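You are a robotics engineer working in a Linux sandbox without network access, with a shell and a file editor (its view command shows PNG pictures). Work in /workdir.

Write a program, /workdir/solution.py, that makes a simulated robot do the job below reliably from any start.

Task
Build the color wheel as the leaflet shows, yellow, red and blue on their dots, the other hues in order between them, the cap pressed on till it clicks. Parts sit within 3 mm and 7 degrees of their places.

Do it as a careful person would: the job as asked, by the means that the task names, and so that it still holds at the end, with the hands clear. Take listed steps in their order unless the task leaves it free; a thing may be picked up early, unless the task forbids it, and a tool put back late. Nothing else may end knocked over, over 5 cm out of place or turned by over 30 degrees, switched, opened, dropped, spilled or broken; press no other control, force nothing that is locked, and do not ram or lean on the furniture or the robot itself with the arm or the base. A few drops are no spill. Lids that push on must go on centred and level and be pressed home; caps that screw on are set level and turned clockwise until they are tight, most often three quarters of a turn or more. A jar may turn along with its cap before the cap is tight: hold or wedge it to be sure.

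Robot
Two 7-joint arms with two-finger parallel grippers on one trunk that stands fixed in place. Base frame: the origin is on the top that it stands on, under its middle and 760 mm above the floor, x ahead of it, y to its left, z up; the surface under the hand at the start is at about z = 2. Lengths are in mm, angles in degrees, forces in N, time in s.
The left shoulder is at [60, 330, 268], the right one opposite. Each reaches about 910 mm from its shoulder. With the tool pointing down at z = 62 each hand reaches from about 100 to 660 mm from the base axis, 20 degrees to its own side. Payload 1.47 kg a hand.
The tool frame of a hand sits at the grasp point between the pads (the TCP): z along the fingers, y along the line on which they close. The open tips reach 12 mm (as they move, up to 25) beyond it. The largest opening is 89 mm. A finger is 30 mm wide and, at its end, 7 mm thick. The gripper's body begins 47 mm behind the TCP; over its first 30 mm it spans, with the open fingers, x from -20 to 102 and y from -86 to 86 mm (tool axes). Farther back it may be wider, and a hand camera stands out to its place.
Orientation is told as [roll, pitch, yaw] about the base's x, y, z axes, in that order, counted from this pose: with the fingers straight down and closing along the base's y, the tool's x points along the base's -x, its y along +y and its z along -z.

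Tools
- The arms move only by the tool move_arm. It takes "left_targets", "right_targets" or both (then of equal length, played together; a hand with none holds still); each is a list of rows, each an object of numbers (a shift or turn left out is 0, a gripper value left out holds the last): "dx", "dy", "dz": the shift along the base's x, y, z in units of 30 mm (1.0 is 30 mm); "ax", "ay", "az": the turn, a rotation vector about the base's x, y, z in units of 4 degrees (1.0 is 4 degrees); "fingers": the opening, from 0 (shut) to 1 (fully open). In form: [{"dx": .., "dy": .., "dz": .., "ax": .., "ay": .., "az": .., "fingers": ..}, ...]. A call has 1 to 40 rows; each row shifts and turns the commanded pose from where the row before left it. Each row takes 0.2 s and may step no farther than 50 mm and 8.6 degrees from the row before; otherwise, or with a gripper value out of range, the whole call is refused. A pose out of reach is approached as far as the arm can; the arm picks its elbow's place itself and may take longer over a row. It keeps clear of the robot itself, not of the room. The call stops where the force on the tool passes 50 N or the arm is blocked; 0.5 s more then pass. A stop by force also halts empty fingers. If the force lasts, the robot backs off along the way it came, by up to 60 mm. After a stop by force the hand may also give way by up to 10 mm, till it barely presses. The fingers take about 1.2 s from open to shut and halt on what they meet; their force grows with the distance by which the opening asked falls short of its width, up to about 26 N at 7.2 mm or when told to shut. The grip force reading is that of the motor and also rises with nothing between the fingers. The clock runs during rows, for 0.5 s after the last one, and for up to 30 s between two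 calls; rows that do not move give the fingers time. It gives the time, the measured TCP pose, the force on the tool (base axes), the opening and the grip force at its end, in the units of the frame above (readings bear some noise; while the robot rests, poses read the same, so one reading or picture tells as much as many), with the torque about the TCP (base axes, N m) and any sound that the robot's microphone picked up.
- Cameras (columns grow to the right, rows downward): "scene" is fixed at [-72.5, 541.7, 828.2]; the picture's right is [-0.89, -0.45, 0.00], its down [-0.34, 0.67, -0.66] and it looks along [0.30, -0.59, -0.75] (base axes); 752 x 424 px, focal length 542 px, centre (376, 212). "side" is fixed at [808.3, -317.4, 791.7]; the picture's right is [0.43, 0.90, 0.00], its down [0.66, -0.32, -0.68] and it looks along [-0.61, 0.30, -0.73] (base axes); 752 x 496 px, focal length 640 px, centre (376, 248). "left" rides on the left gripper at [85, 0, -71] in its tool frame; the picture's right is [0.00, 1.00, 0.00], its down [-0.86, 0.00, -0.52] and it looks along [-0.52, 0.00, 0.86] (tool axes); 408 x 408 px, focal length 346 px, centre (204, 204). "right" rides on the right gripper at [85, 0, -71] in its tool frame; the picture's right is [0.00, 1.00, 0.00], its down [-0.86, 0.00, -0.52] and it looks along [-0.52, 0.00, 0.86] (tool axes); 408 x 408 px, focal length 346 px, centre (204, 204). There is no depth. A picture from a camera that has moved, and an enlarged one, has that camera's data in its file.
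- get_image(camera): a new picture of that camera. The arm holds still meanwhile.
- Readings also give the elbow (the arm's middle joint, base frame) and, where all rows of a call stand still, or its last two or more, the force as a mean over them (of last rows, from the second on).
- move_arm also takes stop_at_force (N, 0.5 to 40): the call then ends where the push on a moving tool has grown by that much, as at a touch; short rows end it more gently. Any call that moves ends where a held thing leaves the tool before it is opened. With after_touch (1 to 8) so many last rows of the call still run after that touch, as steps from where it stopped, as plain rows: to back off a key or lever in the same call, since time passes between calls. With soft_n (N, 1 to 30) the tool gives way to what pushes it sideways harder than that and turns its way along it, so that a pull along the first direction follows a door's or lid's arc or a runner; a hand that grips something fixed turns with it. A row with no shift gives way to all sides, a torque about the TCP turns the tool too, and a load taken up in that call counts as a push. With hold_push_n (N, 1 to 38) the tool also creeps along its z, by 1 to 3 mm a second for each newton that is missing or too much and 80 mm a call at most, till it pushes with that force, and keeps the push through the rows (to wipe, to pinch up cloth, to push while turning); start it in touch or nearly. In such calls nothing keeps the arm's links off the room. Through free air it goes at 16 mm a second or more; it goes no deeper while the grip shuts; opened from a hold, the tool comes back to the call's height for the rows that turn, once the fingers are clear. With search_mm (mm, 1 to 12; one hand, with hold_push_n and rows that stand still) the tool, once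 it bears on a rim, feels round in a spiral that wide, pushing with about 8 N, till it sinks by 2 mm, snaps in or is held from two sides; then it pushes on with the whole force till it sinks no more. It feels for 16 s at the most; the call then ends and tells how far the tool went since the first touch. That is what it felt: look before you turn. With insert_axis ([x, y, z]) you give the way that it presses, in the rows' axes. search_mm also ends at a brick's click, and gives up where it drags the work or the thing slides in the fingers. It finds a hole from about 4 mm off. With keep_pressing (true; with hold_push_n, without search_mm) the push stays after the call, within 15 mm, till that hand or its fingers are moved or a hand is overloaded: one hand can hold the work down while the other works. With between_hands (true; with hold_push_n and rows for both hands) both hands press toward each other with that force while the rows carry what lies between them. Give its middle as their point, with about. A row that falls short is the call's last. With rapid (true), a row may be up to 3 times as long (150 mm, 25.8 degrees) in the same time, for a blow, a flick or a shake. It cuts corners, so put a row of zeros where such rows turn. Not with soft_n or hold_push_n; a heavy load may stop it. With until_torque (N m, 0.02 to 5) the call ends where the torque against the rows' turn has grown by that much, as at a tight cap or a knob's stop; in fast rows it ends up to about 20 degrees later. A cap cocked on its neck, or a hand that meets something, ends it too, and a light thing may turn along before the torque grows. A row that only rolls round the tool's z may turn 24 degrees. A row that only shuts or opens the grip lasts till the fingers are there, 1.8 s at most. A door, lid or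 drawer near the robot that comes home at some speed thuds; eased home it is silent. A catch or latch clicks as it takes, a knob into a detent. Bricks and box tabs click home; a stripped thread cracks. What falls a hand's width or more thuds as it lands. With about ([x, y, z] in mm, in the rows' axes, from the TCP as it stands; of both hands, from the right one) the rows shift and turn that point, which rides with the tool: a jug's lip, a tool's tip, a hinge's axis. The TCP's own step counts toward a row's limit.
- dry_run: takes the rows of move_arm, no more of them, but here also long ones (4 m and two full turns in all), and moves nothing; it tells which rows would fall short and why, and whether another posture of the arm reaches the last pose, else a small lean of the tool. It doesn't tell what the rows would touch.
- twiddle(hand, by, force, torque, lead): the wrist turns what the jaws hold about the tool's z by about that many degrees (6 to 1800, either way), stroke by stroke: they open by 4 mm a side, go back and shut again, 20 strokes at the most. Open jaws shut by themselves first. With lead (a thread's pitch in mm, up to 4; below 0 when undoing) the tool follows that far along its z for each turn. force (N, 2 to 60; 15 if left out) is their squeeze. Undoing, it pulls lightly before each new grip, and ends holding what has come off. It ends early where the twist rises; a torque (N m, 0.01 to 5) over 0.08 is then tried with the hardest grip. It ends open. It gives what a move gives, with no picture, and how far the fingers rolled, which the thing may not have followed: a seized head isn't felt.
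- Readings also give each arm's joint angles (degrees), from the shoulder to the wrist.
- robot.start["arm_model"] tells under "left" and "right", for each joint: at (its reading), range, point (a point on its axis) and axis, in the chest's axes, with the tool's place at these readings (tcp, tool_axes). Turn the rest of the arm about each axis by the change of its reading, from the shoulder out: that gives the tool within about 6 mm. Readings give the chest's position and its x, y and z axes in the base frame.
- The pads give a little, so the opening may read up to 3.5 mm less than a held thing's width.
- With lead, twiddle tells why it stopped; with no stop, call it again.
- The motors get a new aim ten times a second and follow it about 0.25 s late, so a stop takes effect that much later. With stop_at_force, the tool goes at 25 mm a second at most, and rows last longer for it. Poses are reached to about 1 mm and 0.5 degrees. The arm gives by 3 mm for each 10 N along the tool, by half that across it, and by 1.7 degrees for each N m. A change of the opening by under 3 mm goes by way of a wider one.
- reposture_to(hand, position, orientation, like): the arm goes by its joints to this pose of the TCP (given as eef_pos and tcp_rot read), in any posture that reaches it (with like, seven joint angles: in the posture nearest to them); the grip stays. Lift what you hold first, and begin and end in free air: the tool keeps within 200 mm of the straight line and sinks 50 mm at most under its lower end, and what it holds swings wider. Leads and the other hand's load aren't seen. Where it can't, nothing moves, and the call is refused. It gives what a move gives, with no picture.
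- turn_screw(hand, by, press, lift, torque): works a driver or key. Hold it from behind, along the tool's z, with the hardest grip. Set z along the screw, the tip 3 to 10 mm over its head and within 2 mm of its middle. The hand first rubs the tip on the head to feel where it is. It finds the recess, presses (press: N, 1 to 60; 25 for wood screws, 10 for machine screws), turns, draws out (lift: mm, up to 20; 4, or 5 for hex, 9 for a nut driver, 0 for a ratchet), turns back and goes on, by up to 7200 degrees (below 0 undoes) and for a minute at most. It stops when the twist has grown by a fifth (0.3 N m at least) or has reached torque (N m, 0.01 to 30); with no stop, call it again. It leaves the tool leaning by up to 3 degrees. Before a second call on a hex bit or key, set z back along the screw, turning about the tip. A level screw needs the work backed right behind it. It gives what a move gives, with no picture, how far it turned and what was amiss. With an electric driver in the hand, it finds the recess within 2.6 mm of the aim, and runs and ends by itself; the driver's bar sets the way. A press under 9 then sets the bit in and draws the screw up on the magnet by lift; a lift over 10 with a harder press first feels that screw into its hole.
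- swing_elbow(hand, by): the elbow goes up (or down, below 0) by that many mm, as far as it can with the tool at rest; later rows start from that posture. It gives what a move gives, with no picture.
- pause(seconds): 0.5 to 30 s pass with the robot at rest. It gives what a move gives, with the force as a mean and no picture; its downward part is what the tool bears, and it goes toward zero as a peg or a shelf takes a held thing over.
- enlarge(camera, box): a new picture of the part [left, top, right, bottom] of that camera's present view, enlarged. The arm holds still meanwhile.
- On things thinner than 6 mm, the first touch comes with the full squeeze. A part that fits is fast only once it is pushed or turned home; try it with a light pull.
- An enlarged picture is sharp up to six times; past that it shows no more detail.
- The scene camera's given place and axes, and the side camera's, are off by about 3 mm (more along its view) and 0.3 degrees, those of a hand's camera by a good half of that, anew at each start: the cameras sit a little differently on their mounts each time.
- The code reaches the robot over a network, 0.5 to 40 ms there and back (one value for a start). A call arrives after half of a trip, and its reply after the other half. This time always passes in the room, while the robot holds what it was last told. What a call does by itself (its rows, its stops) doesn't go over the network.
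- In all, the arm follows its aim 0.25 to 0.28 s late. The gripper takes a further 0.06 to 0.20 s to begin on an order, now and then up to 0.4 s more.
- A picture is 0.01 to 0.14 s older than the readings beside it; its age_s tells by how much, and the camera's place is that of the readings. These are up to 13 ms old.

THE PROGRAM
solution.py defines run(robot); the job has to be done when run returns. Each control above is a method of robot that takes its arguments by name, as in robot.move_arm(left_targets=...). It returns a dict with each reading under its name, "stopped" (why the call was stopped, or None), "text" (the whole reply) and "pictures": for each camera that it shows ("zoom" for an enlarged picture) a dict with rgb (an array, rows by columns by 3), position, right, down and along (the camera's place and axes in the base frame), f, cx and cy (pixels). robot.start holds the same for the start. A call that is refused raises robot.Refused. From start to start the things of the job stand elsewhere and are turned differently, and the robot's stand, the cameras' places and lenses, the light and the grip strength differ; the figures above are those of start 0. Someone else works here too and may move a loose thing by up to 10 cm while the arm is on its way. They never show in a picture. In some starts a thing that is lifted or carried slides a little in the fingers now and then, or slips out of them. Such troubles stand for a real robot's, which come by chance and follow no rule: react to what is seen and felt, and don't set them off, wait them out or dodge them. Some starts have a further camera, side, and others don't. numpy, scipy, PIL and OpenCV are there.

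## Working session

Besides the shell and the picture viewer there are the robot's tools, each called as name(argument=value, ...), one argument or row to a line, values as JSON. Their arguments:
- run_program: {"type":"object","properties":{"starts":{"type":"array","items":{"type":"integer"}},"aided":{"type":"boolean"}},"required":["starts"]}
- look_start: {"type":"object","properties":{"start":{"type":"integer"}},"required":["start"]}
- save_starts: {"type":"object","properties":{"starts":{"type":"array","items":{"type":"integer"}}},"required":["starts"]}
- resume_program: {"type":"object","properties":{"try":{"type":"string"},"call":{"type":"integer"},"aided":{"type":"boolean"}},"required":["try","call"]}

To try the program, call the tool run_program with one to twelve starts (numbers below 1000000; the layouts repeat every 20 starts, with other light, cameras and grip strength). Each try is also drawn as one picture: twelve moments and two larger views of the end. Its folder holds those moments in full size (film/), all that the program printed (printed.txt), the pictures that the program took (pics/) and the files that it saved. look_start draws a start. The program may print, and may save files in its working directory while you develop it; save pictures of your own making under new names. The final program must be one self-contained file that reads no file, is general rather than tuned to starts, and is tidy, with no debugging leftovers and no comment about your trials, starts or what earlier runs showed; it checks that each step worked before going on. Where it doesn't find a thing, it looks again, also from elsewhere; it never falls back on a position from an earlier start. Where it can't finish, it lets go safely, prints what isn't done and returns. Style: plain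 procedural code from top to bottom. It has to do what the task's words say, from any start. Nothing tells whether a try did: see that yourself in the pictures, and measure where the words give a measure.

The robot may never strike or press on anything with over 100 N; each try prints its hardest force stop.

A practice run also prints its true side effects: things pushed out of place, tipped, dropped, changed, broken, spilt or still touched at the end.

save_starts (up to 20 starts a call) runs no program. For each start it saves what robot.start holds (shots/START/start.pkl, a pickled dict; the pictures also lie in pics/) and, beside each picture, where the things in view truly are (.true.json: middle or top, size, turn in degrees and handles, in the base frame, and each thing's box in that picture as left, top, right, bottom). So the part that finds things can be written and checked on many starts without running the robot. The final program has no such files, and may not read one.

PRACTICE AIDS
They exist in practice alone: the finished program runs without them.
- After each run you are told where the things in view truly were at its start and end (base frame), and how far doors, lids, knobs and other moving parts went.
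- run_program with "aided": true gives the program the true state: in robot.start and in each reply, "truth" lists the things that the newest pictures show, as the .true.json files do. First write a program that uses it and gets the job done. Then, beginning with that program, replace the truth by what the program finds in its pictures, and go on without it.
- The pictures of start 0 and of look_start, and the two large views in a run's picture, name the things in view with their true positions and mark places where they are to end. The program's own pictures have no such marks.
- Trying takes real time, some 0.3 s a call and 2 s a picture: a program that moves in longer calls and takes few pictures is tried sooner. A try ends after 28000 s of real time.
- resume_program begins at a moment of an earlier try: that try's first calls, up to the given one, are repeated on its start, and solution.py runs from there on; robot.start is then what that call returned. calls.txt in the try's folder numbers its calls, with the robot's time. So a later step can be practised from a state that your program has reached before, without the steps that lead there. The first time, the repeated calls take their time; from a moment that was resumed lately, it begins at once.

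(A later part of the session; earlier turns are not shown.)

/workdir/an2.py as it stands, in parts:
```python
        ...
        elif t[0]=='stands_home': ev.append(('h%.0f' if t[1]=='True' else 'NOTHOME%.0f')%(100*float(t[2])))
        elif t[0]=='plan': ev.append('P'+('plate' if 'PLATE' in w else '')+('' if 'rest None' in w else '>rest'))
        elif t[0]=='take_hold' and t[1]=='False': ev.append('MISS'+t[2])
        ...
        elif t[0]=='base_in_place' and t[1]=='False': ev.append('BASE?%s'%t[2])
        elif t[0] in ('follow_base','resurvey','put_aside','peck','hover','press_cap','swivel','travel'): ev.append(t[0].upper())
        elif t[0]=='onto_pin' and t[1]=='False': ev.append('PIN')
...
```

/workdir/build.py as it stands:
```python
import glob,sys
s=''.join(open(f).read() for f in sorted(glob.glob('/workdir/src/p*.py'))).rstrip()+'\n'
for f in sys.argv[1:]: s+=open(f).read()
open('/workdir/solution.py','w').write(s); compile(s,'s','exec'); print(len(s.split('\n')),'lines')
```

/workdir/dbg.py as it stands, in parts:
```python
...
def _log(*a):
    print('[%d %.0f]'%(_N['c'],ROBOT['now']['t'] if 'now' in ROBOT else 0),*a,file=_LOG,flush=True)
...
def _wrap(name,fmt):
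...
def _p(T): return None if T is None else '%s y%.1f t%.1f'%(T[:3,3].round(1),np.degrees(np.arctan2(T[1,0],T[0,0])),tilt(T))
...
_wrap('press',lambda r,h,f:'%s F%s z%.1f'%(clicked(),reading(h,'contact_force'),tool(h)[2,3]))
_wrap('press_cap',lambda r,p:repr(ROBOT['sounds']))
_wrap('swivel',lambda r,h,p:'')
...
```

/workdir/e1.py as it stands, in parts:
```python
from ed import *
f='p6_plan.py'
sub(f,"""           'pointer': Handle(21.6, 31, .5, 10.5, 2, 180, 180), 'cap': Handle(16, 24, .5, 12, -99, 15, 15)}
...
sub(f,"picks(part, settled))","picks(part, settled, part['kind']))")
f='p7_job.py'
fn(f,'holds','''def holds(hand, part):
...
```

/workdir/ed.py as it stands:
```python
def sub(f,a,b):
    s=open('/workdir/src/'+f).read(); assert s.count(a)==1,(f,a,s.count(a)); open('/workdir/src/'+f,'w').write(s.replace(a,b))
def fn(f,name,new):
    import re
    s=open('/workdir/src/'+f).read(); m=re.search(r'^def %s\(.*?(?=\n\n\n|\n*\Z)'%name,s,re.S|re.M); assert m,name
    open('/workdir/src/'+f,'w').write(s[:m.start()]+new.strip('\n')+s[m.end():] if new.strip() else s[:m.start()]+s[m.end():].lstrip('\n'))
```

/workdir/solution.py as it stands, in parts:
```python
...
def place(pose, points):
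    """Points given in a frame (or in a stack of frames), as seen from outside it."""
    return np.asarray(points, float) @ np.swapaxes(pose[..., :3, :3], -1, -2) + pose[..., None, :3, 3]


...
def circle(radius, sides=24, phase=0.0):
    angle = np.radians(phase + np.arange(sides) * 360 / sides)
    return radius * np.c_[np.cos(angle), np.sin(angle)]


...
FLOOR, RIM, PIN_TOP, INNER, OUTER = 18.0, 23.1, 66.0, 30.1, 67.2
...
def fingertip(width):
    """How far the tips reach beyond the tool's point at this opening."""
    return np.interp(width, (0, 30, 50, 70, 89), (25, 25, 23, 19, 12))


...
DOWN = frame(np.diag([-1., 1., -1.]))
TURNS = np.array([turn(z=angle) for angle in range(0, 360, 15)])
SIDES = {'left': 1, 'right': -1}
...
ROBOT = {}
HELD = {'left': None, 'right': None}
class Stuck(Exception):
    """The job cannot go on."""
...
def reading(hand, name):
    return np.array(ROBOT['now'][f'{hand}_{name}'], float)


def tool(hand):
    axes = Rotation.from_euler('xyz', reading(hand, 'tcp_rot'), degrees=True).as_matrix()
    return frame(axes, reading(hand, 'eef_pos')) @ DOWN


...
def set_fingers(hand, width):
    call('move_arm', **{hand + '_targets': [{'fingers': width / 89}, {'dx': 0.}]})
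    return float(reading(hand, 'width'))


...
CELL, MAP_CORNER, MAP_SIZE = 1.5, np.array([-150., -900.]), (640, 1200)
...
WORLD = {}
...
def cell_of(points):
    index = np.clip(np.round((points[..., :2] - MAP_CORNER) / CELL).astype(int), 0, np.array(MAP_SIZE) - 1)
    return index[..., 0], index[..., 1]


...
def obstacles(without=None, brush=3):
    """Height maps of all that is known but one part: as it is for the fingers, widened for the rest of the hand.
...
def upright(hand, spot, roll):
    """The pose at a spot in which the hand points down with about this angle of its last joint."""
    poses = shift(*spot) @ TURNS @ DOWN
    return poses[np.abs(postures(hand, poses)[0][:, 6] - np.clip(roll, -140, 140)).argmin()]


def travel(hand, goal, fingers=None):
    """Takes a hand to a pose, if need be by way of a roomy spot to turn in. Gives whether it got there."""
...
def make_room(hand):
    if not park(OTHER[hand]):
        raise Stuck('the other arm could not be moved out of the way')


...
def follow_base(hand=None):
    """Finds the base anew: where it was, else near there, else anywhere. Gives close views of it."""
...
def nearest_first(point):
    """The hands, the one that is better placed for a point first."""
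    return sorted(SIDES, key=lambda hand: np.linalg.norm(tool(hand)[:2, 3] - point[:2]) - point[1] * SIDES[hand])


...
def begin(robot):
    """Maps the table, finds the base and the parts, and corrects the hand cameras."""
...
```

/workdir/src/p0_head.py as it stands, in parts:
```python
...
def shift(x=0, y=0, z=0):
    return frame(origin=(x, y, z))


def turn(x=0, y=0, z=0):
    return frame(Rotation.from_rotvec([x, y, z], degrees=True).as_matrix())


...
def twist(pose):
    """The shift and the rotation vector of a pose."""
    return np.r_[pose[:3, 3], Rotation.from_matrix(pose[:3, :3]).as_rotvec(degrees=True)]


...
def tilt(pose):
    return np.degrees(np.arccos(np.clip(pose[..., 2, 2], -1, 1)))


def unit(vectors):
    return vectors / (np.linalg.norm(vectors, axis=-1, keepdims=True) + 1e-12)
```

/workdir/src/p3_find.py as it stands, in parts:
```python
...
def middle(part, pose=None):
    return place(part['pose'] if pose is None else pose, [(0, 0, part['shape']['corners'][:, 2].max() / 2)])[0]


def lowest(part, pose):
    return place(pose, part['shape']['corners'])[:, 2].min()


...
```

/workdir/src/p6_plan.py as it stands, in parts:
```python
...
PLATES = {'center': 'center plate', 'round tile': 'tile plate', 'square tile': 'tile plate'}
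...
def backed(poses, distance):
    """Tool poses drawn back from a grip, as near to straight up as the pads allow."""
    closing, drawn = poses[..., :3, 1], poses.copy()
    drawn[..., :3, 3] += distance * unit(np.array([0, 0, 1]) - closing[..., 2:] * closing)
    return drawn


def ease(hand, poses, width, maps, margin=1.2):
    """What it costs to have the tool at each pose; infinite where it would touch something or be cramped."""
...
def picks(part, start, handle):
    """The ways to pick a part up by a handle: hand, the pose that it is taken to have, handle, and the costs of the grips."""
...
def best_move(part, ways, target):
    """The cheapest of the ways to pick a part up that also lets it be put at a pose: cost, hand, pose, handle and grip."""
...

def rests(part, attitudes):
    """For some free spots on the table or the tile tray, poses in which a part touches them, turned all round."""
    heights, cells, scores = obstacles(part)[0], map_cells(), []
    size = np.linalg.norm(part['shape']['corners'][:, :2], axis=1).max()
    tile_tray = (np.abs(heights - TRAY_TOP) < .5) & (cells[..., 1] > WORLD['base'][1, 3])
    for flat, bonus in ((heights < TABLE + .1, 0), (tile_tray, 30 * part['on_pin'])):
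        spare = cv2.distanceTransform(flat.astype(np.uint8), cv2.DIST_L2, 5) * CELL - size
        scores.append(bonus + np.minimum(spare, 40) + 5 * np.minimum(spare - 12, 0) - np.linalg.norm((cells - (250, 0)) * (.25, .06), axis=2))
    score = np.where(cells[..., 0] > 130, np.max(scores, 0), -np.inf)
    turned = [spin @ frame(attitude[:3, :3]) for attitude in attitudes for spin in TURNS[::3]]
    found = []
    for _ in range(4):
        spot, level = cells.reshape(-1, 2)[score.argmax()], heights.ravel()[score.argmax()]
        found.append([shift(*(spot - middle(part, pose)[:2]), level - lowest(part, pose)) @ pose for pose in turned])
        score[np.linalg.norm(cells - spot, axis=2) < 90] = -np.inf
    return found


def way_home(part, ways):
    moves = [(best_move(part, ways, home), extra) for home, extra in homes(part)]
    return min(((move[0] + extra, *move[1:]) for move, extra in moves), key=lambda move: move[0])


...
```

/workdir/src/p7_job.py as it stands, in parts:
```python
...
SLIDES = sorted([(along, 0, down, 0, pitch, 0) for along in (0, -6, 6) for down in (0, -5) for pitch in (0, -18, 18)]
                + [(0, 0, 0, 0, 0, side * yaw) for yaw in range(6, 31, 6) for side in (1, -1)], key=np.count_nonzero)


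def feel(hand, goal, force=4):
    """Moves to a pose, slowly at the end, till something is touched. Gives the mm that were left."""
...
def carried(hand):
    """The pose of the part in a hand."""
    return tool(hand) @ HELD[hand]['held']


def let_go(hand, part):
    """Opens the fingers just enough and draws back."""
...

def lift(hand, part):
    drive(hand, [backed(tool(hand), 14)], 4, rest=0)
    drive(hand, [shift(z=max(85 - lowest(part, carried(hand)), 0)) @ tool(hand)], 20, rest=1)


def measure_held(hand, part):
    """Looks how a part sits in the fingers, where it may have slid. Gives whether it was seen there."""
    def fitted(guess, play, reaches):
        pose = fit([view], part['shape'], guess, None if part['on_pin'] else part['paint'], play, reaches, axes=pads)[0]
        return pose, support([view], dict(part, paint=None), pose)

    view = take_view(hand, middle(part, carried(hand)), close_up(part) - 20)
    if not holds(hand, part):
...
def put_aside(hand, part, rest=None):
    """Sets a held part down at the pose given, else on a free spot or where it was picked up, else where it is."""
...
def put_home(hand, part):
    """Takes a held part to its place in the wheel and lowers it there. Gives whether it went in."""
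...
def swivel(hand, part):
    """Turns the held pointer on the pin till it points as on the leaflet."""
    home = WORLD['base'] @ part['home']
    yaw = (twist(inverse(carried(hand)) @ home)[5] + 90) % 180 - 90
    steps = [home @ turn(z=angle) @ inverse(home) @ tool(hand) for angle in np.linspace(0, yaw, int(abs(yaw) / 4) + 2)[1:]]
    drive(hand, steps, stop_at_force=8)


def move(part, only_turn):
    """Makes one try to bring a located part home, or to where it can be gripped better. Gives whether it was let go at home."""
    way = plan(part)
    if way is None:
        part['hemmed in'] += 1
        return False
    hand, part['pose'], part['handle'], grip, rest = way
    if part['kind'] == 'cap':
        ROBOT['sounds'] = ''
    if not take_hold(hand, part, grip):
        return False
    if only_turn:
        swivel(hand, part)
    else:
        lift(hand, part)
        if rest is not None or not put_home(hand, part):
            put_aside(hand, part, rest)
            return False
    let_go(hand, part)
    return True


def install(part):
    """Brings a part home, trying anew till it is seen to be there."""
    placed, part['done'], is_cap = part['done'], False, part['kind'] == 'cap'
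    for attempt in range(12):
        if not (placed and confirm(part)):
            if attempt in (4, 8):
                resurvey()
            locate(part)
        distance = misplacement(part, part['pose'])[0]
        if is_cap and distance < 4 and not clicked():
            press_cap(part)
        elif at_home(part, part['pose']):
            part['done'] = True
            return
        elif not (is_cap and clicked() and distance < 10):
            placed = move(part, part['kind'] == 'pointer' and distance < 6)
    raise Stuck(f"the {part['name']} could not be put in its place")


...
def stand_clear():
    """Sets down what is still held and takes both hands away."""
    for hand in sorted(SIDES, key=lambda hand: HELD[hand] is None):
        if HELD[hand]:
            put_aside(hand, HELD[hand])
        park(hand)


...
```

```bash
cd /workdir && python - <<'EOF'
from ed import *
sub('p6_plan.py',"""        found.append([shift(*(spot - middle(part, pose)[:2]), level - lowest(part, pose)) @ pose for pose in turned])
""","""        found.append([touching(part, attitude, spot, level) for attitude in turned])
""")
sub('p6_plan.py',"""def rests(part, attitudes):""",'''def touching(part, attitude, spot, level):
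    """The pose in which a part, turned so, touches the ground at a spot."""
    return shift(*(spot - middle(part, attitude)[:2]), level - lowest(part, attitude)) @ attitude


def overturned(pose):
    return tilt(pose) > 55


def righted(part, pose):
    """The pose of an overturned part once it is raised so far that it settles upright when let go."""
    lean = 45 if part['kind'] in PLATES else 30
    attitude = turn(*(tilt(pose) - lean) * unit(np.cross(pose[:3, 2], (1e-6, 0, 1)))) @ pose
    return touching(part, attitude, middle(part, pose)[:2], lowest(part, pose))


def rests(part, attitudes):''')
fn('p6_plan.py','plan','''
def all_picks(part, pose):
    return picks(part, pose, part['kind']) + (picks(part, pose, PLATES[part['kind']]) if part['kind'] in PLATES else [])


def next_cost(part, rest):
    """What the next move of a part that is set down so would cost: to right an overturned plate, else to go home."""
    if overturned(rest) and part['kind'] in PLATES:
        return best_move(part, all_picks(part, rest), righted(part, rest))[0]
    settled = rest if overturned(rest) else shift(*rest[:2, 3], lowest(part, rest)) @ turn(z=twist(rest)[5])
    return way_home(part, picks(part, settled, part['kind']))[0]


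def plan(part):
    """A hand, the part's pose, a handle and a grip that take it home, or to the pose to rest it in that follows; else None."""
    pose = part['pose']
    cost, *move = way_home(part, picks(part, pose, part['kind']))
    if cost < (55 if overturned(pose) and part['kind'] != 'cap' else 35):
        return *move, None
    ways = all_picks(part, pose)
    attitudes = [np.eye(4), pose] + [turn(y=90)] * (part['kind'] == 'cap')
    if overturned(pose) and part['kind'] != 'collar':
        attitudes.append(righted(part, pose))
    for poses in rests(part, attitudes):
        moves = [(best_move(part, ways, rest), rest) for rest in poses]
        for first, rest in sorted(moves, key=lambda pair: (overturned(pair[1]), pair[0][0])):
            if first[0] < cost and next_cost(part, rest) < min(50, cost - 12):
                return *first[1:], rest
    return (*move, None) if np.isfinite(cost) else None
''')
EOF
export OMP_NUM_THREADS=1; (timeout 420 python t61.py 0 30 > /tmp/a0.txt 2>&1 & timeout 420 python t61.py 1 30 > /tmp/a1.txt 2>&1; wait); cat /tmp/a0.txt /tmp/a1.txt | cut -c1-130
```

```text
ok   0 cap [ 258. -298.   18.] t90: r(l15)>t90/90 l(l8)>t30/0 l(l15) 54s
ok   1 orange tile [224. 227.  21.] t119: lP(l31)>t119/119 lP(l29)>t45/0 r(l0) 19s
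ok   2 collar [ 222. -138.   10.] t90: NONE l(l60) 85s
ok   3 amber tile [229. 112.  12.] t124: rP(l4)>t124/125 lP(l35)>t45/0 r(l15) 7s
ok   4 cap [ 290. -176.   18.] t90: l(l0)>t30/0 l(l15) 8s
ok   5 magenta tile [380. 315.  13.] t122: rP(l13)>t122/123 lP(l22)>t45/0 r(l15) 7s
ok   6 orange tile [251. 268.  21.] t120: NONE rP(l19)>t120/121 rP(l21)>t45/0 r(l0) 34s
ok   7 cap [ 330. -199.   18.] t90: r(l8)>t30/0 r(l0) 46s
FAIL 8 cap [ 277. -145.   10.] t90: NONE NONE 25s
ok   9 violet tile [174. 441.  13.] t119: lP(l31)>t119/119 lP(l29)>t45/0 r(l0) 17s
ok   10 vermilion tile [285. 190.  21.] t125: lP(l20)>t125/124 lP(l34)>t45/0 l(l15) 7s
FAIL 11 yellow center piece [ 199. -137.   14.] t128: NONE NONE 17s
FAIL 12 pointer [ 245. -314.   21.] t90: NONE NONE 17s
FAIL 13 pointer [ 240. -370.   15.] t180: NONE NONE 14s
ok   14 yellow center piece [ 293. -207.   23.] t0: l(l0) 0s
FAIL 15 pointer [ 285. -269.   21.] t90: NONE NONE 14s
FAIL 16 pointer [ 235. -300.   15.] t0: NONE NONE 12s
ok   17 vermilion tile [231. 313.  26.] t90: l(l21)>t45/0 r(l15) 4s
FAIL 18 pointer [ 305. -358.   21.] t90: NONE NONE 17s
ok   0 collar [ 255. -336.   18.] t90: r(l45) 2s
ok   1 pointer [ 271. -310.   15.] t0: l(l0) 0s
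FAIL 2 teal tile [203.  25.  13.] t122: NONE NONE 34s
ok   3 yellow tile [192.  46.  13.] t120: rP(l21)>t45/0 r(l15) 4s
FAIL 4 cap [ 330. -316.   18.] t90: NONE NONE 141s
ok   5 violet tile [257. 102.  26.] t90: l(l15)>t45/0 r(l15) 3s
ok   6 lime tile [212.  35.  12.] t124: NONE rP(l19)>t45/0 r(l0) 27s
FAIL 7 blue center piece [ 185. -224.   14.] t128: NONE NONE 13s
FAIL 8 pointer [ 213. -401.   21.] t90: NONE NONE 14s
ok   9 vermilion tile [318. 241.  21.] t124: lP(l19)>t124/125 lP(l35)>t45/0 r(l0) 13s
ok   10 magenta tile [254. 146.  22.] t122: lP(l13)>t122/122 lP(l22)>t45/0 l(l0) 6s
FAIL 11 yellow tile [251. 143.  21.] t119: NONE NONE 14s
```

```bash
cd /workdir && python - <<'EOF'
from ed import *
fn('p7_job.py','lift','''
def lift(hand, part):
    """Takes a gripped part up, unless it is caught or something heavy comes with it. Gives whether it did."""
    gripped = tool(hand)
    drive(hand, [backed(gripped, 14)], 4, rest=3)
    if reading(hand, 'contact_force')[2] < -HEAVY:
        drive(hand, [gripped], 2, stop_at_force=12)
        WORLD['failed'].append((hand, gripped))
        return False
    drive(hand, [shift(z=max(85 - lowest(part, carried(hand)), 0)) @ tool(hand)], 20, rest=1)
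    return True
''')
sub('p7_job.py',"key=np.count_nonzero)\n","key=np.count_nonzero)\n# A load that no single part comes near.\nHEAVY = 1.6\n")
fn('p7_job.py','press_cap','''
def touch_top(part):
    """Sets the shut fingertips of the handier hand on top of a part. Gives that hand, or None."""
    top = place(part['pose'], part['shape']['corners'])[:, 2].max()
    poses = shift(*middle(part)[:2], top + fingertip(0)) @ np.concatenate([TURNS @ turn(y=lean) @ DOWN for lean in (0, 12, -12)])
    costs = {hand: ease(hand, poses, 0, obstacles(part), -1) for hand in SIDES}
    hand = min(SIDES, key=lambda hand: costs[hand].min())
    goal = poses[costs[hand].argmin()]
    make_room(hand)
    set_fingers(hand, 0)
    if not (np.isfinite(costs[hand].min()) and travel(hand, shift(z=40) @ goal)):
        return None
    feel(hand, shift(z=-4) @ goal, 3)
    return hand


def press_cap(part):
    hand = touch_top(part)
    if hand:
        press(hand, (10, 16, 22, 28))
        let_go(hand, part)


def draw_out(part):
    """Drags a part that cannot be gripped some way toward free ground."""
    way, hand = way_out(part), touch_top(part)
    if hand:
        start = tool(hand)[:2, 3]
        drive(hand, [shift(*way) @ tool(hand)], 3, rest=0, hold_push_n=3)
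        part['pose'] = shift(*tool(hand)[:2, 3] - start) @ part['pose']
        let_go(hand, part)
''')
sub('p7_job.py',"""        part['hemmed in'] += 1
""","""        part['hemmed in'] += 1
        draw_out(part)
""")
sub('p7_job.py',"""    if only_turn:
        swivel(hand, part)
    else:
        lift(hand, part)
        if rest is not None or not put_home(hand, part):
            put_aside(hand, part, rest)
            return False
    let_go(hand, part)
    return True
""","""    if only_turn:
        swivel(hand, part)
    elif not lift(hand, part):
        let_go(hand, part)
        return False
    elif rest is not None or not put_home(hand, part):
        put_aside(hand, part, rest)
        return False
    let_go(hand, part)
    return True
""")
sub('p7_job.py',"for attempt in range(12):","for attempt in range(15):")
sub('p7_job.py',"attempt in (4, 8)","attempt in (5, 10)")
sub('p6_plan.py',"def way_home(part, ways):",'''def way_out(part):
    """A short level shift that takes a part away from what stands round it, and from the arms' columns."""
    free = obstacles(part)[0] < lowest(part, part['pose']) + 2
    room = cv2.distanceTransform(free.astype(np.uint8), cv2.DIST_L2, 5) * CELL
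    ways = circle(28)
    paths = middle(part)[:2] + np.linspace(.25, 1, 4)[:, None, None] * ways
    return ways[(np.minimum(room[cell_of(paths)], 50) - .3 * np.abs(paths[..., 0] - 270)).sum(0).argmax()]


def way_home(part, ways):''')
EOF
cat >> dbg.py <<'EOF'
_drv=drive
def drive(hand,poses,stride=45,fingers=None,rest=2,**o):
    r=_drv(hand,poses,stride,fingers,rest,**o)
    if rest==3: _log('weight','%.2f'%reading(hand,'contact_force')[2],HELD[hand] and HELD[hand]['name'],reading(hand,'contact_force'),'w%.1f'%reading(hand,'width'))
    if 'hold_push_n' in o: _log('dragged',r,reading(hand,'contact_force'),_p(tool(hand)))
    return r
_wrap('touch_top',lambda r,p:'%s %s'%(r,r and (_p(tool(r)),reading(r,'contact_force'))))
EOF
cat > x6.py <<'EOF'

# ======== rig: drops
_lift=lift; _rng=np.random.default_rng(); _D={'todo':set(),'until':1e9}
_call2=call
def call(control,**k):
    if ROBOT['now']['t']>_D['until']: _D['until']=1e9; raise Stuck('rig time')
    return _call2(control,**k)
def lift(hand,part):
    r=_lift(hand,part)
    if r and part['name'] in _D['todo']:
        _D['todo'].discard(part['name']); T=tool(hand)
        xy=(WORLD['base'][:2,3]-T[:2,3])*_rng.uniform(0,.45)
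        drive(hand,[shift(*xy,-15)@T@turn(*_rng.choice([-1,1],2)*_rng.uniform(15,30,2))],20); _log('RIGDROP',part['name'],_p(carried(hand)))
        set_fingers(hand,45); set_fingers(hand,0)
    return r
def build(robot):
    begin(robot); P={p['name']:p for p in WORLD['parts']}
    hand=nearest_first(WORLD['base'][:3,3])[0]; make_room(hand)
    g=upright(hand,place(WORLD['base'],[(0,0,PIN_TOP+5)])[0],0)
    if _rng.random()<.5 and travel(hand,shift(z=60)@g,25):
        drive(hand,[g],5); _log('pin width',set_fingers(hand,0)); P['cap'].update(held=np.eye(4),handle='cap'); _log('pinlift',_lift(hand,P['cap']) if HELD.update({hand:dict(P['cap'])}) is None else 0)
        HELD[hand]=None; drive(hand,[g],2,stop_at_force=12); let_go(hand,P['cap']); follow_base()
    names=['red center piece','red tile','green tile','amber tile','collar','pointer','cap']
    _D['todo']=set(names)-{'collar',_rng.choice(['pointer','cap'])}
    global press
    _pr=press
    def press(hand,forces):
        if len(forces)>2: _pr(hand,forces)
    for n in names:
        _D['until']=ROBOT['now']['t']+520
        try: install(P[n])
        except Stuck as e:
            _log('RIGFAIL',n,e); _D['until']=1e9; stand_clear()
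            if P[n]['on_pin']: break
    _D['until']=1e9
EOF
python build.py dbg.py x6.py; sync
```

```text
1878 lines
```

run_program(
  starts=[0,5,8,9,14,17],
  aided=true,
)

```text
start 0: the program ran to its end; ended at 1708 s after 947 calls; force stops 0; side effects: none; picture: runs/036_start0/film.png
truly, at the start (base frame, mm): color wheel base middle [222.0, -59.0, 34.0], turned 90.0 degrees; yellow tile middle [267.0, 165.0, 23.0], turned -90.0 degrees; amber tile middle [325.0, 110.0, 21.0], turned -98.0 degrees; orange tile middle [209.0, 220.0, 23.0], turned 90.0 degrees; vermilion tile middle [331.0, 318.0, 17.0], turned 115.0 degrees; red tile middle [190.0, 85.0, 23.0], turned -52.0 degrees; magenta tile middle [340.0, 219.0, 21.0], turned 173.0 degrees; violet tile middle [209.0, 275.0, 23.0], turned -90.0 degrees; indigo tile middle [267.0, 220.0, 21.0], turned -98.0 degrees; blue tile middle [325.0, 165.0, 23.0], turned 80.0 degrees; teal tile middle [209.0, 165.0, 21.0], turned -80.0 degrees; green tile middle [266.0, 73.0, 21.0], turned 126.0 degrees; lime tile middle [267.0, 275.0, 21.0], turned 80.0 degrees; yellow center piece middle [265.0, -313.0, 23.0], turned -90.0 degrees; red center piece middle [323.0, -313.0, 23.0], turned -90.0 degrees; blue center piece middle [202.0, -367.0, 23.0], turned 71.0 degrees
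truly, at the end (base frame, mm): color wheel base middle [221.0, -59.0, 34.0], turned 90.0 degrees; yellow tile middle [267.0, 166.0, 23.0], turned -90.0 degrees; amber tile middle [163.0, -26.0, 29.0], turned 61.0 degrees; orange tile middle [209.0, 221.0, 23.0], turned 90.0 degrees; vermilion tile middle [331.0, 318.0, 17.0], turned 115.0 degrees; red tile middle [254.0, -1.0, 32.0], turned -29.0 degrees; magenta tile middle [340.0, 219.0, 21.0], turned 173.0 degrees; violet tile middle [209.0, 276.0, 23.0], turned -90.0 degrees; indigo tile middle [267.0, 221.0, 21.0], turned -98.0 degrees; blue tile middle [325.0, 165.0, 23.0], turned 80.0 degrees; teal tile middle [209.0, 166.0, 21.0], turned -80.0 degrees; green tile middle [187.0, -117.0, 31.0], turned 150.0 degrees; lime tile middle [267.0, 275.0, 21.0], turned 80.0 degrees; yellow center piece middle [265.0, -313.0, 23.0], turned -90.0 degrees; red center piece middle [236.0, -33.0, 32.0], turned -30.0 degrees; blue center piece middle [202.0, -367.0, 23.0], turned 71.0 degrees
Not done: blue center piece, yellow center piece, blue tile, yellow tile, violet tile, orange tile, lime tile, teal tile, indigo tile, magenta tile, vermilion tile, pointer, cap.

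start 5: the program ran to its end; ended at 1261 s after 710 calls; force stops 0; side effects: none; picture: runs/036_start5/film.png
truly, at the start (base frame, mm): color wheel base middle [229.0, 39.0, 34.0], turned 171.0 degrees; yellow tile middle [267.0, 265.0, 23.0], turned -90.0 degrees; amber tile middle [317.0, 184.0, 21.0], turned 95.0 degrees; orange tile middle [209.0, 320.0, 23.0], turned 90.0 degrees; vermilion tile middle [325.0, 375.0, 21.0], turned -80.0 degrees; red tile middle [207.0, 173.0, 20.0], turned -13.0 degrees; magenta tile middle [325.0, 320.0, 21.0], turned -105.0 degrees; violet tile middle [209.0, 375.0, 23.0], turned -90.0 degrees; indigo tile middle [267.0, 320.0, 21.0], turned -98.0 degrees; blue tile middle [333.0, 237.0, 23.0], turned -173.0 degrees; teal tile middle [209.0, 265.0, 21.0], turned -80.0 degrees; green tile middle [267.0, 210.0, 23.0], turned 90.0 degrees; lime tile middle [267.0, 375.0, 21.0], turned 80.0 degrees; yellow center piece middle [265.0, -213.0, 23.0], turned -90.0 degrees; red center piece middle [323.0, -213.0, 23.0], turned -90.0 degrees; blue center piece middle [179.0, -197.0, 23.0], turned 28.0 degrees
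truly, at the end (base frame, mm): color wheel base middle [229.0, 39.0, 34.0], turned 171.0 degrees; yellow tile middle [267.0, 265.0, 23.0], turned -90.0 degrees; amber tile middle [187.0, -13.0, 30.0], turned 141.0 degrees; orange tile middle [209.0, 320.0, 23.0], turned 90.0 degrees; vermilion tile middle [325.0, 375.0, 21.0], turned -80.0 degrees; red tile middle [177.0, 82.0, 31.0], turned 51.0 degrees; magenta tile middle [325.0, 320.0, 21.0], turned -105.0 degrees; violet tile middle [209.0, 375.0, 23.0], turned -90.0 degrees; indigo tile middle [267.0, 320.0, 21.0], turned -98.0 degrees; blue tile middle [333.0, 237.0, 23.0], turned -173.0 degrees; teal tile middle [209.0, 265.0, 21.0], turned -80.0 degrees; green tile middle [281.0, -2.0, 33.0], turned -129.0 degrees; lime tile middle [267.0, 375.0, 21.0], turned 80.0 degrees; yellow center piece middle [265.0, -214.0, 23.0], turned -89.0 degrees; red center piece middle [205.0, 58.0, 31.0], turned 51.0 degrees; blue center piece middle [179.0, -198.0, 23.0], turned 28.0 degrees
Not done: blue center piece, yellow center piece, blue tile, yellow tile, violet tile, orange tile, lime tile, teal tile, indigo tile, magenta tile, vermilion tile, pointer, cap.

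start 8: the program ran to its end; ended at 1172 s after 699 calls; force stops 0; side effects: none; picture: runs/036_start8/film.png
truly, at the start (base frame, mm): color wheel base middle [263.0, -17.0, 35.0], turned 3.0 degrees; yellow tile middle [267.0, 265.0, 23.0], turned -90.0 degrees; amber tile middle [341.0, 186.0, 21.0], turned -128.0 degrees; orange tile middle [209.0, 320.0, 23.0], turned 90.0 degrees; vermilion tile middle [325.0, 375.0, 21.0], turned -80.0 degrees; red tile middle [209.0, 210.0, 23.0], turned -105.0 degrees; magenta tile middle [325.0, 320.0, 21.0], turned -105.0 degrees; violet tile middle [179.0, 391.0, 23.0], turned -70.0 degrees; indigo tile middle [267.0, 320.0, 21.0], turned -98.0 degrees; blue tile middle [325.0, 265.0, 23.0], turned 80.0 degrees; teal tile middle [209.0, 265.0, 21.0], turned -80.0 degrees; green tile middle [267.0, 210.0, 23.0], turned 90.0 degrees; lime tile middle [267.0, 375.0, 21.0], turned 80.0 degrees; yellow center piece middle [265.0, -213.0, 23.0], turned -90.0 degrees; red center piece middle [326.0, -170.0, 23.0], turned 78.0 degrees; blue center piece middle [207.0, -213.0, 23.0], turned -90.0 degrees
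truly, at the end (base frame, mm): color wheel base middle [263.0, -17.0, 35.0], turned 3.0 degrees; yellow tile middle [267.0, 265.0, 23.0], turned -90.0 degrees; amber tile middle [293.0, 43.0, 31.0], turned -27.0 degrees; orange tile middle [209.0, 320.0, 23.0], turned 90.0 degrees; vermilion tile middle [325.0, 375.0, 21.0], turned -80.0 degrees; red tile middle [323.0, -46.0, 33.0], turned -117.0 degrees; magenta tile middle [325.0, 320.0, 21.0], turned -105.0 degrees; violet tile middle [179.0, 391.0, 23.0], turned -70.0 degrees; indigo tile middle [267.0, 320.0, 21.0], turned -98.0 degrees; blue tile middle [325.0, 265.0, 23.0], turned 80.0 degrees; teal tile middle [209.0, 265.0, 21.0], turned -80.0 degrees; green tile middle [204.0, 13.0, 33.0], turned 63.0 degrees; lime tile middle [267.0, 375.0, 21.0], turned 80.0 degrees; yellow center piece middle [265.0, -213.0, 23.0], turned -90.0 degrees; red center piece middle [290.0, -30.0, 33.0], turned -117.0 degrees; blue center piece middle [207.0, -213.0, 23.0], turned -90.0 degrees
Not done: blue center piece, yellow center piece, blue tile, yellow tile, violet tile, orange tile, lime tile, teal tile, indigo tile, magenta tile, vermilion tile.

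start 9: the program ran to its end; ended at 1374 s after 777 calls; force stops 0; side effects: none; picture: runs/036_start9/film.png
truly, at the start (base frame, mm): color wheel base middle [240.0, -69.0, 34.0], turned -179.0 degrees; yellow tile middle [267.0, 165.0, 23.0], turned -90.0 degrees; amber tile middle [333.0, 95.0, 21.0], turned 25.0 degrees; orange tile middle [209.0, 220.0, 23.0], turned 90.0 degrees; vermilion tile middle [325.0, 275.0, 21.0], turned -80.0 degrees; red tile middle [209.0, 110.0, 23.0], turned -105.0 degrees; magenta tile middle [325.0, 220.0, 21.0], turned -105.0 degrees; violet tile middle [213.0, 294.0, 23.0], turned 175.0 degrees; indigo tile middle [267.0, 220.0, 21.0], turned -98.0 degrees; blue tile middle [325.0, 165.0, 23.0], turned 80.0 degrees; teal tile middle [209.0, 165.0, 21.0], turned -80.0 degrees; green tile middle [267.0, 110.0, 23.0], turned 90.0 degrees; lime tile middle [267.0, 275.0, 21.0], turned 80.0 degrees; yellow center piece middle [265.0, -290.0, 23.0], turned -94.0 degrees; red center piece middle [322.0, -294.0, 23.0], turned -94.0 degrees; blue center piece middle [179.0, -274.0, 23.0], turned -150.0 degrees
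truly, at the end (base frame, mm): color wheel base middle [240.0, -69.0, 34.0], turned -179.0 degrees; yellow tile middle [267.0, 165.0, 23.0], turned -90.0 degrees; amber tile middle [207.0, -127.0, 30.0], turned 151.0 degrees; orange tile middle [209.0, 220.0, 23.0], turned 90.0 degrees; vermilion tile middle [325.0, 275.0, 21.0], turned -80.0 degrees; red tile middle [181.0, -37.0, 31.0], turned 60.0 degrees; magenta tile middle [325.0, 220.0, 21.0], turned -105.0 degrees; violet tile middle [213.0, 294.0, 23.0], turned 175.0 degrees; indigo tile middle [267.0, 220.0, 21.0], turned -98.0 degrees; blue tile middle [325.0, 165.0, 23.0], turned 80.0 degrees; teal tile middle [209.0, 165.0, 21.0], turned -80.0 degrees; green tile middle [298.0, -102.0, 33.0], turned -120.0 degrees; lime tile middle [267.0, 275.0, 21.0], turned 80.0 degrees; yellow center piece middle [265.0, -290.0, 23.0], turned -94.0 degrees; red center piece middle [214.0, -55.0, 31.0], turned 60.0 degrees; blue center piece middle [179.0, -274.0, 23.0], turned -150.0 degrees
Not done: blue center piece, yellow center piece, blue tile, yellow tile, violet tile, orange tile, lime tile, teal tile, indigo tile, magenta tile, vermilion tile, pointer, cap.

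start 14: the program ran to its end; ended at 1486 s after 875 calls; force stops 0; side effects: none; picture: runs/036_start14/film.png
truly, at the start (base frame, mm): color wheel base middle [220.0, -60.0, 34.0], turned 70.0 degrees; yellow tile middle [267.0, 165.0, 23.0], turned -90.0 degrees; amber tile middle [325.0, 110.0, 21.0], turned -98.0 degrees; orange tile middle [209.0, 220.0, 23.0], turned 90.0 degrees; vermilion tile middle [325.0, 275.0, 21.0], turned -80.0 degrees; red tile middle [209.0, 110.0, 23.0], turned -105.0 degrees; magenta tile middle [325.0, 220.0, 21.0], turned -105.0 degrees; violet tile middle [162.0, 280.0, 18.0], turned 104.0 degrees; indigo tile middle [267.0, 220.0, 21.0], turned -98.0 degrees; blue tile middle [325.0, 165.0, 23.0], turned 80.0 degrees; teal tile middle [209.0, 165.0, 21.0], turned -80.0 degrees; green tile middle [267.0, 110.0, 23.0], turned 90.0 degrees; lime tile middle [267.0, 316.0, 17.0], turned 118.0 degrees; yellow center piece middle [262.0, -274.0, 23.0], turned 92.0 degrees; red center piece middle [328.0, -240.0, 20.0], turned -92.0 degrees; blue center piece middle [169.0, -304.0, 21.0], turned 140.0 degrees
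truly, at the end (base frame, mm): color wheel base middle [258.0, -151.0, 35.0], turned 89.0 degrees; yellow tile middle [267.0, 165.0, 23.0], turned -90.0 degrees; amber tile middle [201.0, -116.0, 31.0], turned 59.0 degrees; orange tile middle [209.0, 220.0, 23.0], turned 90.0 degrees; vermilion tile middle [325.0, 275.0, 21.0], turned -80.0 degrees; red tile middle [284.0, -169.0, 35.0], turned 103.0 degrees; magenta tile middle [325.0, 220.0, 21.0], turned -105.0 degrees; violet tile middle [162.0, 280.0, 18.0], turned 104.0 degrees; indigo tile middle [267.0, 220.0, 21.0], turned -98.0 degrees; blue tile middle [325.0, 165.0, 23.0], turned 80.0 degrees; teal tile middle [209.0, 165.0, 21.0], turned -80.0 degrees; green tile middle [222.0, -208.0, 33.0], turned 149.0 degrees; lime tile middle [267.0, 316.0, 17.0], turned 118.0 degrees; yellow center piece middle [262.0, -282.0, 23.0], turned 89.0 degrees; red center piece middle [273.0, -125.0, 33.0], turned -31.0 degrees; blue center piece middle [169.0, -304.0, 21.0], turned 140.0 degrees
Not done: blue center piece, yellow center piece, blue tile, red tile, yellow tile, violet tile, orange tile, lime tile, teal tile, indigo tile, magenta tile, vermilion tile.

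start 17: the program ran to its end; ended at 1445 s after 801 calls; force stops 0; side effects: none; picture: runs/036_start17/film.png
truly, at the start (base frame, mm): color wheel base middle [268.0, -194.0, 35.0], turned -89.0 degrees; yellow tile middle [267.0, 65.0, 23.0], turned -90.0 degrees; amber tile middle [363.0, -31.0, 18.0], turned -107.0 degrees; orange tile middle [209.0, 120.0, 23.0], turned 90.0 degrees; vermilion tile middle [331.0, 192.0, 21.0], turned -96.0 degrees; red tile middle [185.0, -35.0, 17.0], turned -81.0 degrees; magenta tile middle [342.0, 125.0, 21.0], turned 96.0 degrees; violet tile middle [162.0, 182.0, 18.0], turned 75.0 degrees; indigo tile middle [267.0, 120.0, 21.0], turned -98.0 degrees; blue tile middle [325.0, 65.0, 23.0], turned 80.0 degrees; teal tile middle [208.0, 23.0, 21.0], turned -9.0 degrees; green tile middle [290.0, -28.0, 20.0], turned 33.0 degrees; lime tile middle [267.0, 175.0, 21.0], turned 80.0 degrees; yellow center piece middle [268.0, -346.0, 20.0], turned -88.0 degrees; red center piece middle [316.0, -435.0, 23.0], turned 179.0 degrees; blue center piece middle [207.0, -413.0, 23.0], turned -90.0 degrees
truly, at the end (base frame, mm): color wheel base middle [276.0, -213.0, 35.0], turned -90.0 degrees; yellow tile middle [267.0, 66.0, 23.0], turned -90.0 degrees; amber tile middle [334.0, -247.0, 31.0], turned -120.0 degrees; orange tile middle [209.0, 121.0, 23.0], turned 90.0 degrees; vermilion tile middle [331.0, 192.0, 21.0], turned -96.0 degrees; red tile middle [242.0, -271.0, 33.0], turned 150.0 degrees; magenta tile middle [342.0, 125.0, 21.0], turned 96.0 degrees; violet tile middle [161.0, 182.0, 18.0], turned 75.0 degrees; indigo tile middle [267.0, 121.0, 21.0], turned -98.0 degrees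; blue tile middle [325.0, 66.0, 23.0], turned 80.0 degrees; teal tile middle [208.0, 23.0, 21.0], turned -9.0 degrees; green tile middle [309.0, -155.0, 33.0], turned -30.0 degrees; lime tile middle [267.0, 176.0, 21.0], turned 80.0 degrees; yellow center piece middle [268.0, -347.0, 20.0], turned -88.0 degrees; red center piece middle [260.0, -239.0, 33.0], turned 150.0 degrees; blue center piece middle [206.0, -414.0, 23.0], turned -90.0 degrees
Not done: blue center piece, yellow center piece, blue tile, yellow tile, violet tile, orange tile, lime tile, teal tile, indigo tile, magenta tile, vermilion tile, cap.
```

```bash
cd /workdir && sync; cp secured_035.py solution.py; sed -i "s/'press_cap','swivel','travel')/'press_cap','swivel','travel','RIGDROP','dragged')/; s/elif t\[0\]=='plan': ev.append('P'+/elif t[0]=='RIGFAIL': out.append('   '+w[:40]+' @'+l.split()[0][1:]+': '+' '.join(ev)); ev=[]\n        elif t[0]=='plan' and t[1]=='NONE': ev.append('NONE')\n        elif t[0]=='plan': ev.append('P'+/" an2.py; python an2.py 036 330 | sed 's/RIGDROP/D/g; s/PUT_ASIDE/PA/g; s/FOLLOW_BASE/FB/g; s/RESURVEY/RS/g; s/missing//; s/Not done.*//; s/UNSEEN/U/g' | grep -v "^   \[\]"; grep -h "weight\|pin" runs/036*/log.txt | grep -v onto_pin | awk '{print $4}' | sort -n | tr '\n' ' '
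```

```text
== 036_start0 945 1706 
    [] (38.7s): i89 P D U(v22,w0.2) PA i9 i0 FB
   red center piece @194: RS i92 P .h81
    [] (35.1s): i83 P D U(v54,w0.0) PA i41 i41 i84 i84 NONE DRAGGED i38 i36 i36 FB
   red tile @393: RS i82 Pplate>rest .PA i91 P .h73
    [] (32.6s): i84 P D U(v102,w0.0) PA i8 i28 i28 FB
   green tile @579: RS i81 NONE DRAGGED i46 i80 Pplate>rest .PA i92 P .h83
   amber tile @650: i89 P D U(v145,w0.3) PA i8 i81 P .h87
   collar @700: i86 P .NOTHOME49 FB h87
    [] (54.2s): i81 P D U(v172,w0.0) PA i22 i41 i41 i25 i25 FB
   RIGFAIL pointer rig time @945: RS i43 i36 i36 i39 i41 i41 i35 i35 i45 i45 i33 i33 i39 i34 i34 i39
== 036_start5 710 1261 
   red center piece @142: i92 P D U(v22,w0.0) PA i10 i93 i93 P .h90
   red tile @233: i84 P D U(v41,w0.0) PA i45 i45 i90 i90 P .h71
   green tile @352: i93 P !move_arm  ['right hand out of reach, approached as far as the arm ca D U(v62,w0.0) PA i8 i92 P !reposture_to stopped (right hand): the held thing left the tool; the U(v68,w0.3) PA i8 i89 P ...h87
   amber tile @433: i72 P D U(v82,w0.0) PA i7 i70 i70 P .h79
    [] (48.0s): i78 P D U(v107,w0.0) PA i31 i31 i34 i34 i48 i35 FB
    [] (42.8s): RS i75 NONE DRAGGED i74 i74 NONE DRAGGED i76 i76 NONE i71 NONE FB
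   RIGFAIL pointer rig time @710: RS i78 NONE
== 036_start8 696 1167 
   red center piece @166: FB i92 P D U(v25,w0.0) PA i1 i81 i81 P .h95
   red tile @246: i90 P D U(v41,w0.0) PA i19 i86 i86 P .h88
    [] (37.8s): i92 P D U(v58,w0.0) PA i8 i0 FB
   green tile @370: RS i90 P .h85
   amber tile @456: i84 P D U(v89,w0.0) PA i2 i71 i71 P .h81
   cap @696: i82 P D U(v121,w0.2) PA i30 i30 i70 i70 NONE DRAGGED i74 NONE DRAGGED i73 P>rest .PA i83 P .h77 PRESS_CAP h75
== 036_start9 774 1370 
    [] (30.0s): i93 P D U(v22,w0.1) PA i2 i0 FB
   red center piece @198: RS i91 P .h74
    [] (29.3s): i81 P D U(v53,w0.0) PA i27 i27 i18 FB
   red tile @328: RS i89 P .h86
   green tile @406: i88 P D U(v86,w0.0) PA i8 i86 i86 P .h85
   amber tile @485: i86 P D U(v103,w0.2) PA i6 i74 i74 P .h75
    [] (52.1s): i82 P D U(v128,w0.1) PA i23 i30 i30 FB
   RIGFAIL pointer rig time @774: RS i42 i45 i41 i43 i35 i35 i35 i35 i35 i32 i31 i31 i48 i39 i39 NONE i44
== 036_start14 872 1480 
   red center piece @165: FB i93 P D U(v25,w0.3) PA i1 i91 i91 P .h80
    [] (57.8s): i92 P D U(v43,w0.1) PA i22 i24 FB
   RIGFAIL red tile rig time @458: RS i28 i28 i17 i29 i71 Pplate>rest SLID(v76 1 -0 2 -2 -16 1) . PA i61 i61 i8 i55 i55 i11 P MISSw28.6 i58 i8 i14 i-1 P MISSw27.4 i50 i12 i8 i-1 FB
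   green tile @538: i86 P D U(v122,w0.0) PA i8 i90 i90 P .h86
    [] (70.6s): i90 P D U(v138,w0.0) PA i17 i0 FB
   amber tile @665: RS i84 P .h74
   collar @743: i56 i57 i19 i13 P .NOTHOME28 FB h87
   pointer @816: i83 P D U(v189,w0.0) PA i21 i78 i78 P .h88
   cap @872: i81 P .h87 PRESS_CAP h87
== 036_start17 796 1440 
   red center piece @134: i92 P D U(v22,w0.2) PA i3 i89 P .h69
   red tile @205: i84 P D U(v37,w0.3) PA i42 i42 i93 P .h92
   green tile @284: i83 P D U(v53,w0.2) PA i8 i85 i85 P .h86
   amber tile @346: i77 Pplate>rest D PA i81 P .h75
   collar @484: i60 i57 i56 i56 i19 P !ref !ref TRAVEL MISSw23.3 i58 i56 i57 i57 i20 P HOVER .PA i74 P .....h90
   pointer @539: i73 P .NOTHOME40 FB h81
    [] (18.7s): i76 P D U(v128,w0.0) PA i22 i36 i36 FB
   RIGFAIL cap rig time @796: RS i76 NONE DRAGGED i65 i39 i27 i29 i29 P SLID(v163 -0 0 1 -0 5 -1) . . . . . . PECK !move_arm stopped in row 5 (right hand): it sank and bears again, or  NOTHOME13 FB NOTHOME26 i79 i79 NONE DRAGGED i76 NONE DRAGGED
-3.70 -2.90 -0.90 -0.90 -0.70 -0.70 -0.60 -0.60 -0.50 -0.50 -0.50 -0.50 -0.40 -0.40 -0.40 -0.40 -0.40 -0.40 -0.40 -0.40 -0.40 -0.30 -0.30 -0.30 -0.30 -0.20 -0.20 -0.20 -0.20 -0.20 -0.10 -0.10 -0.10 -0.10 -0.10 -0.10 -0.10 -0.10 0.00 0.00 0.00 0.00 0.00 0.00 0.00 False False width width 0.10 0.10 0.10 0.10 0.10 0.10 0.20 0.20 0.20 0.20 0.20 0.30 0.30 0.30 0.30 0.40 0.40 0.40 0.40 0.40 0.50 0.50 0.50 0.50 0.60 0.70 0.70 0.80 
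```

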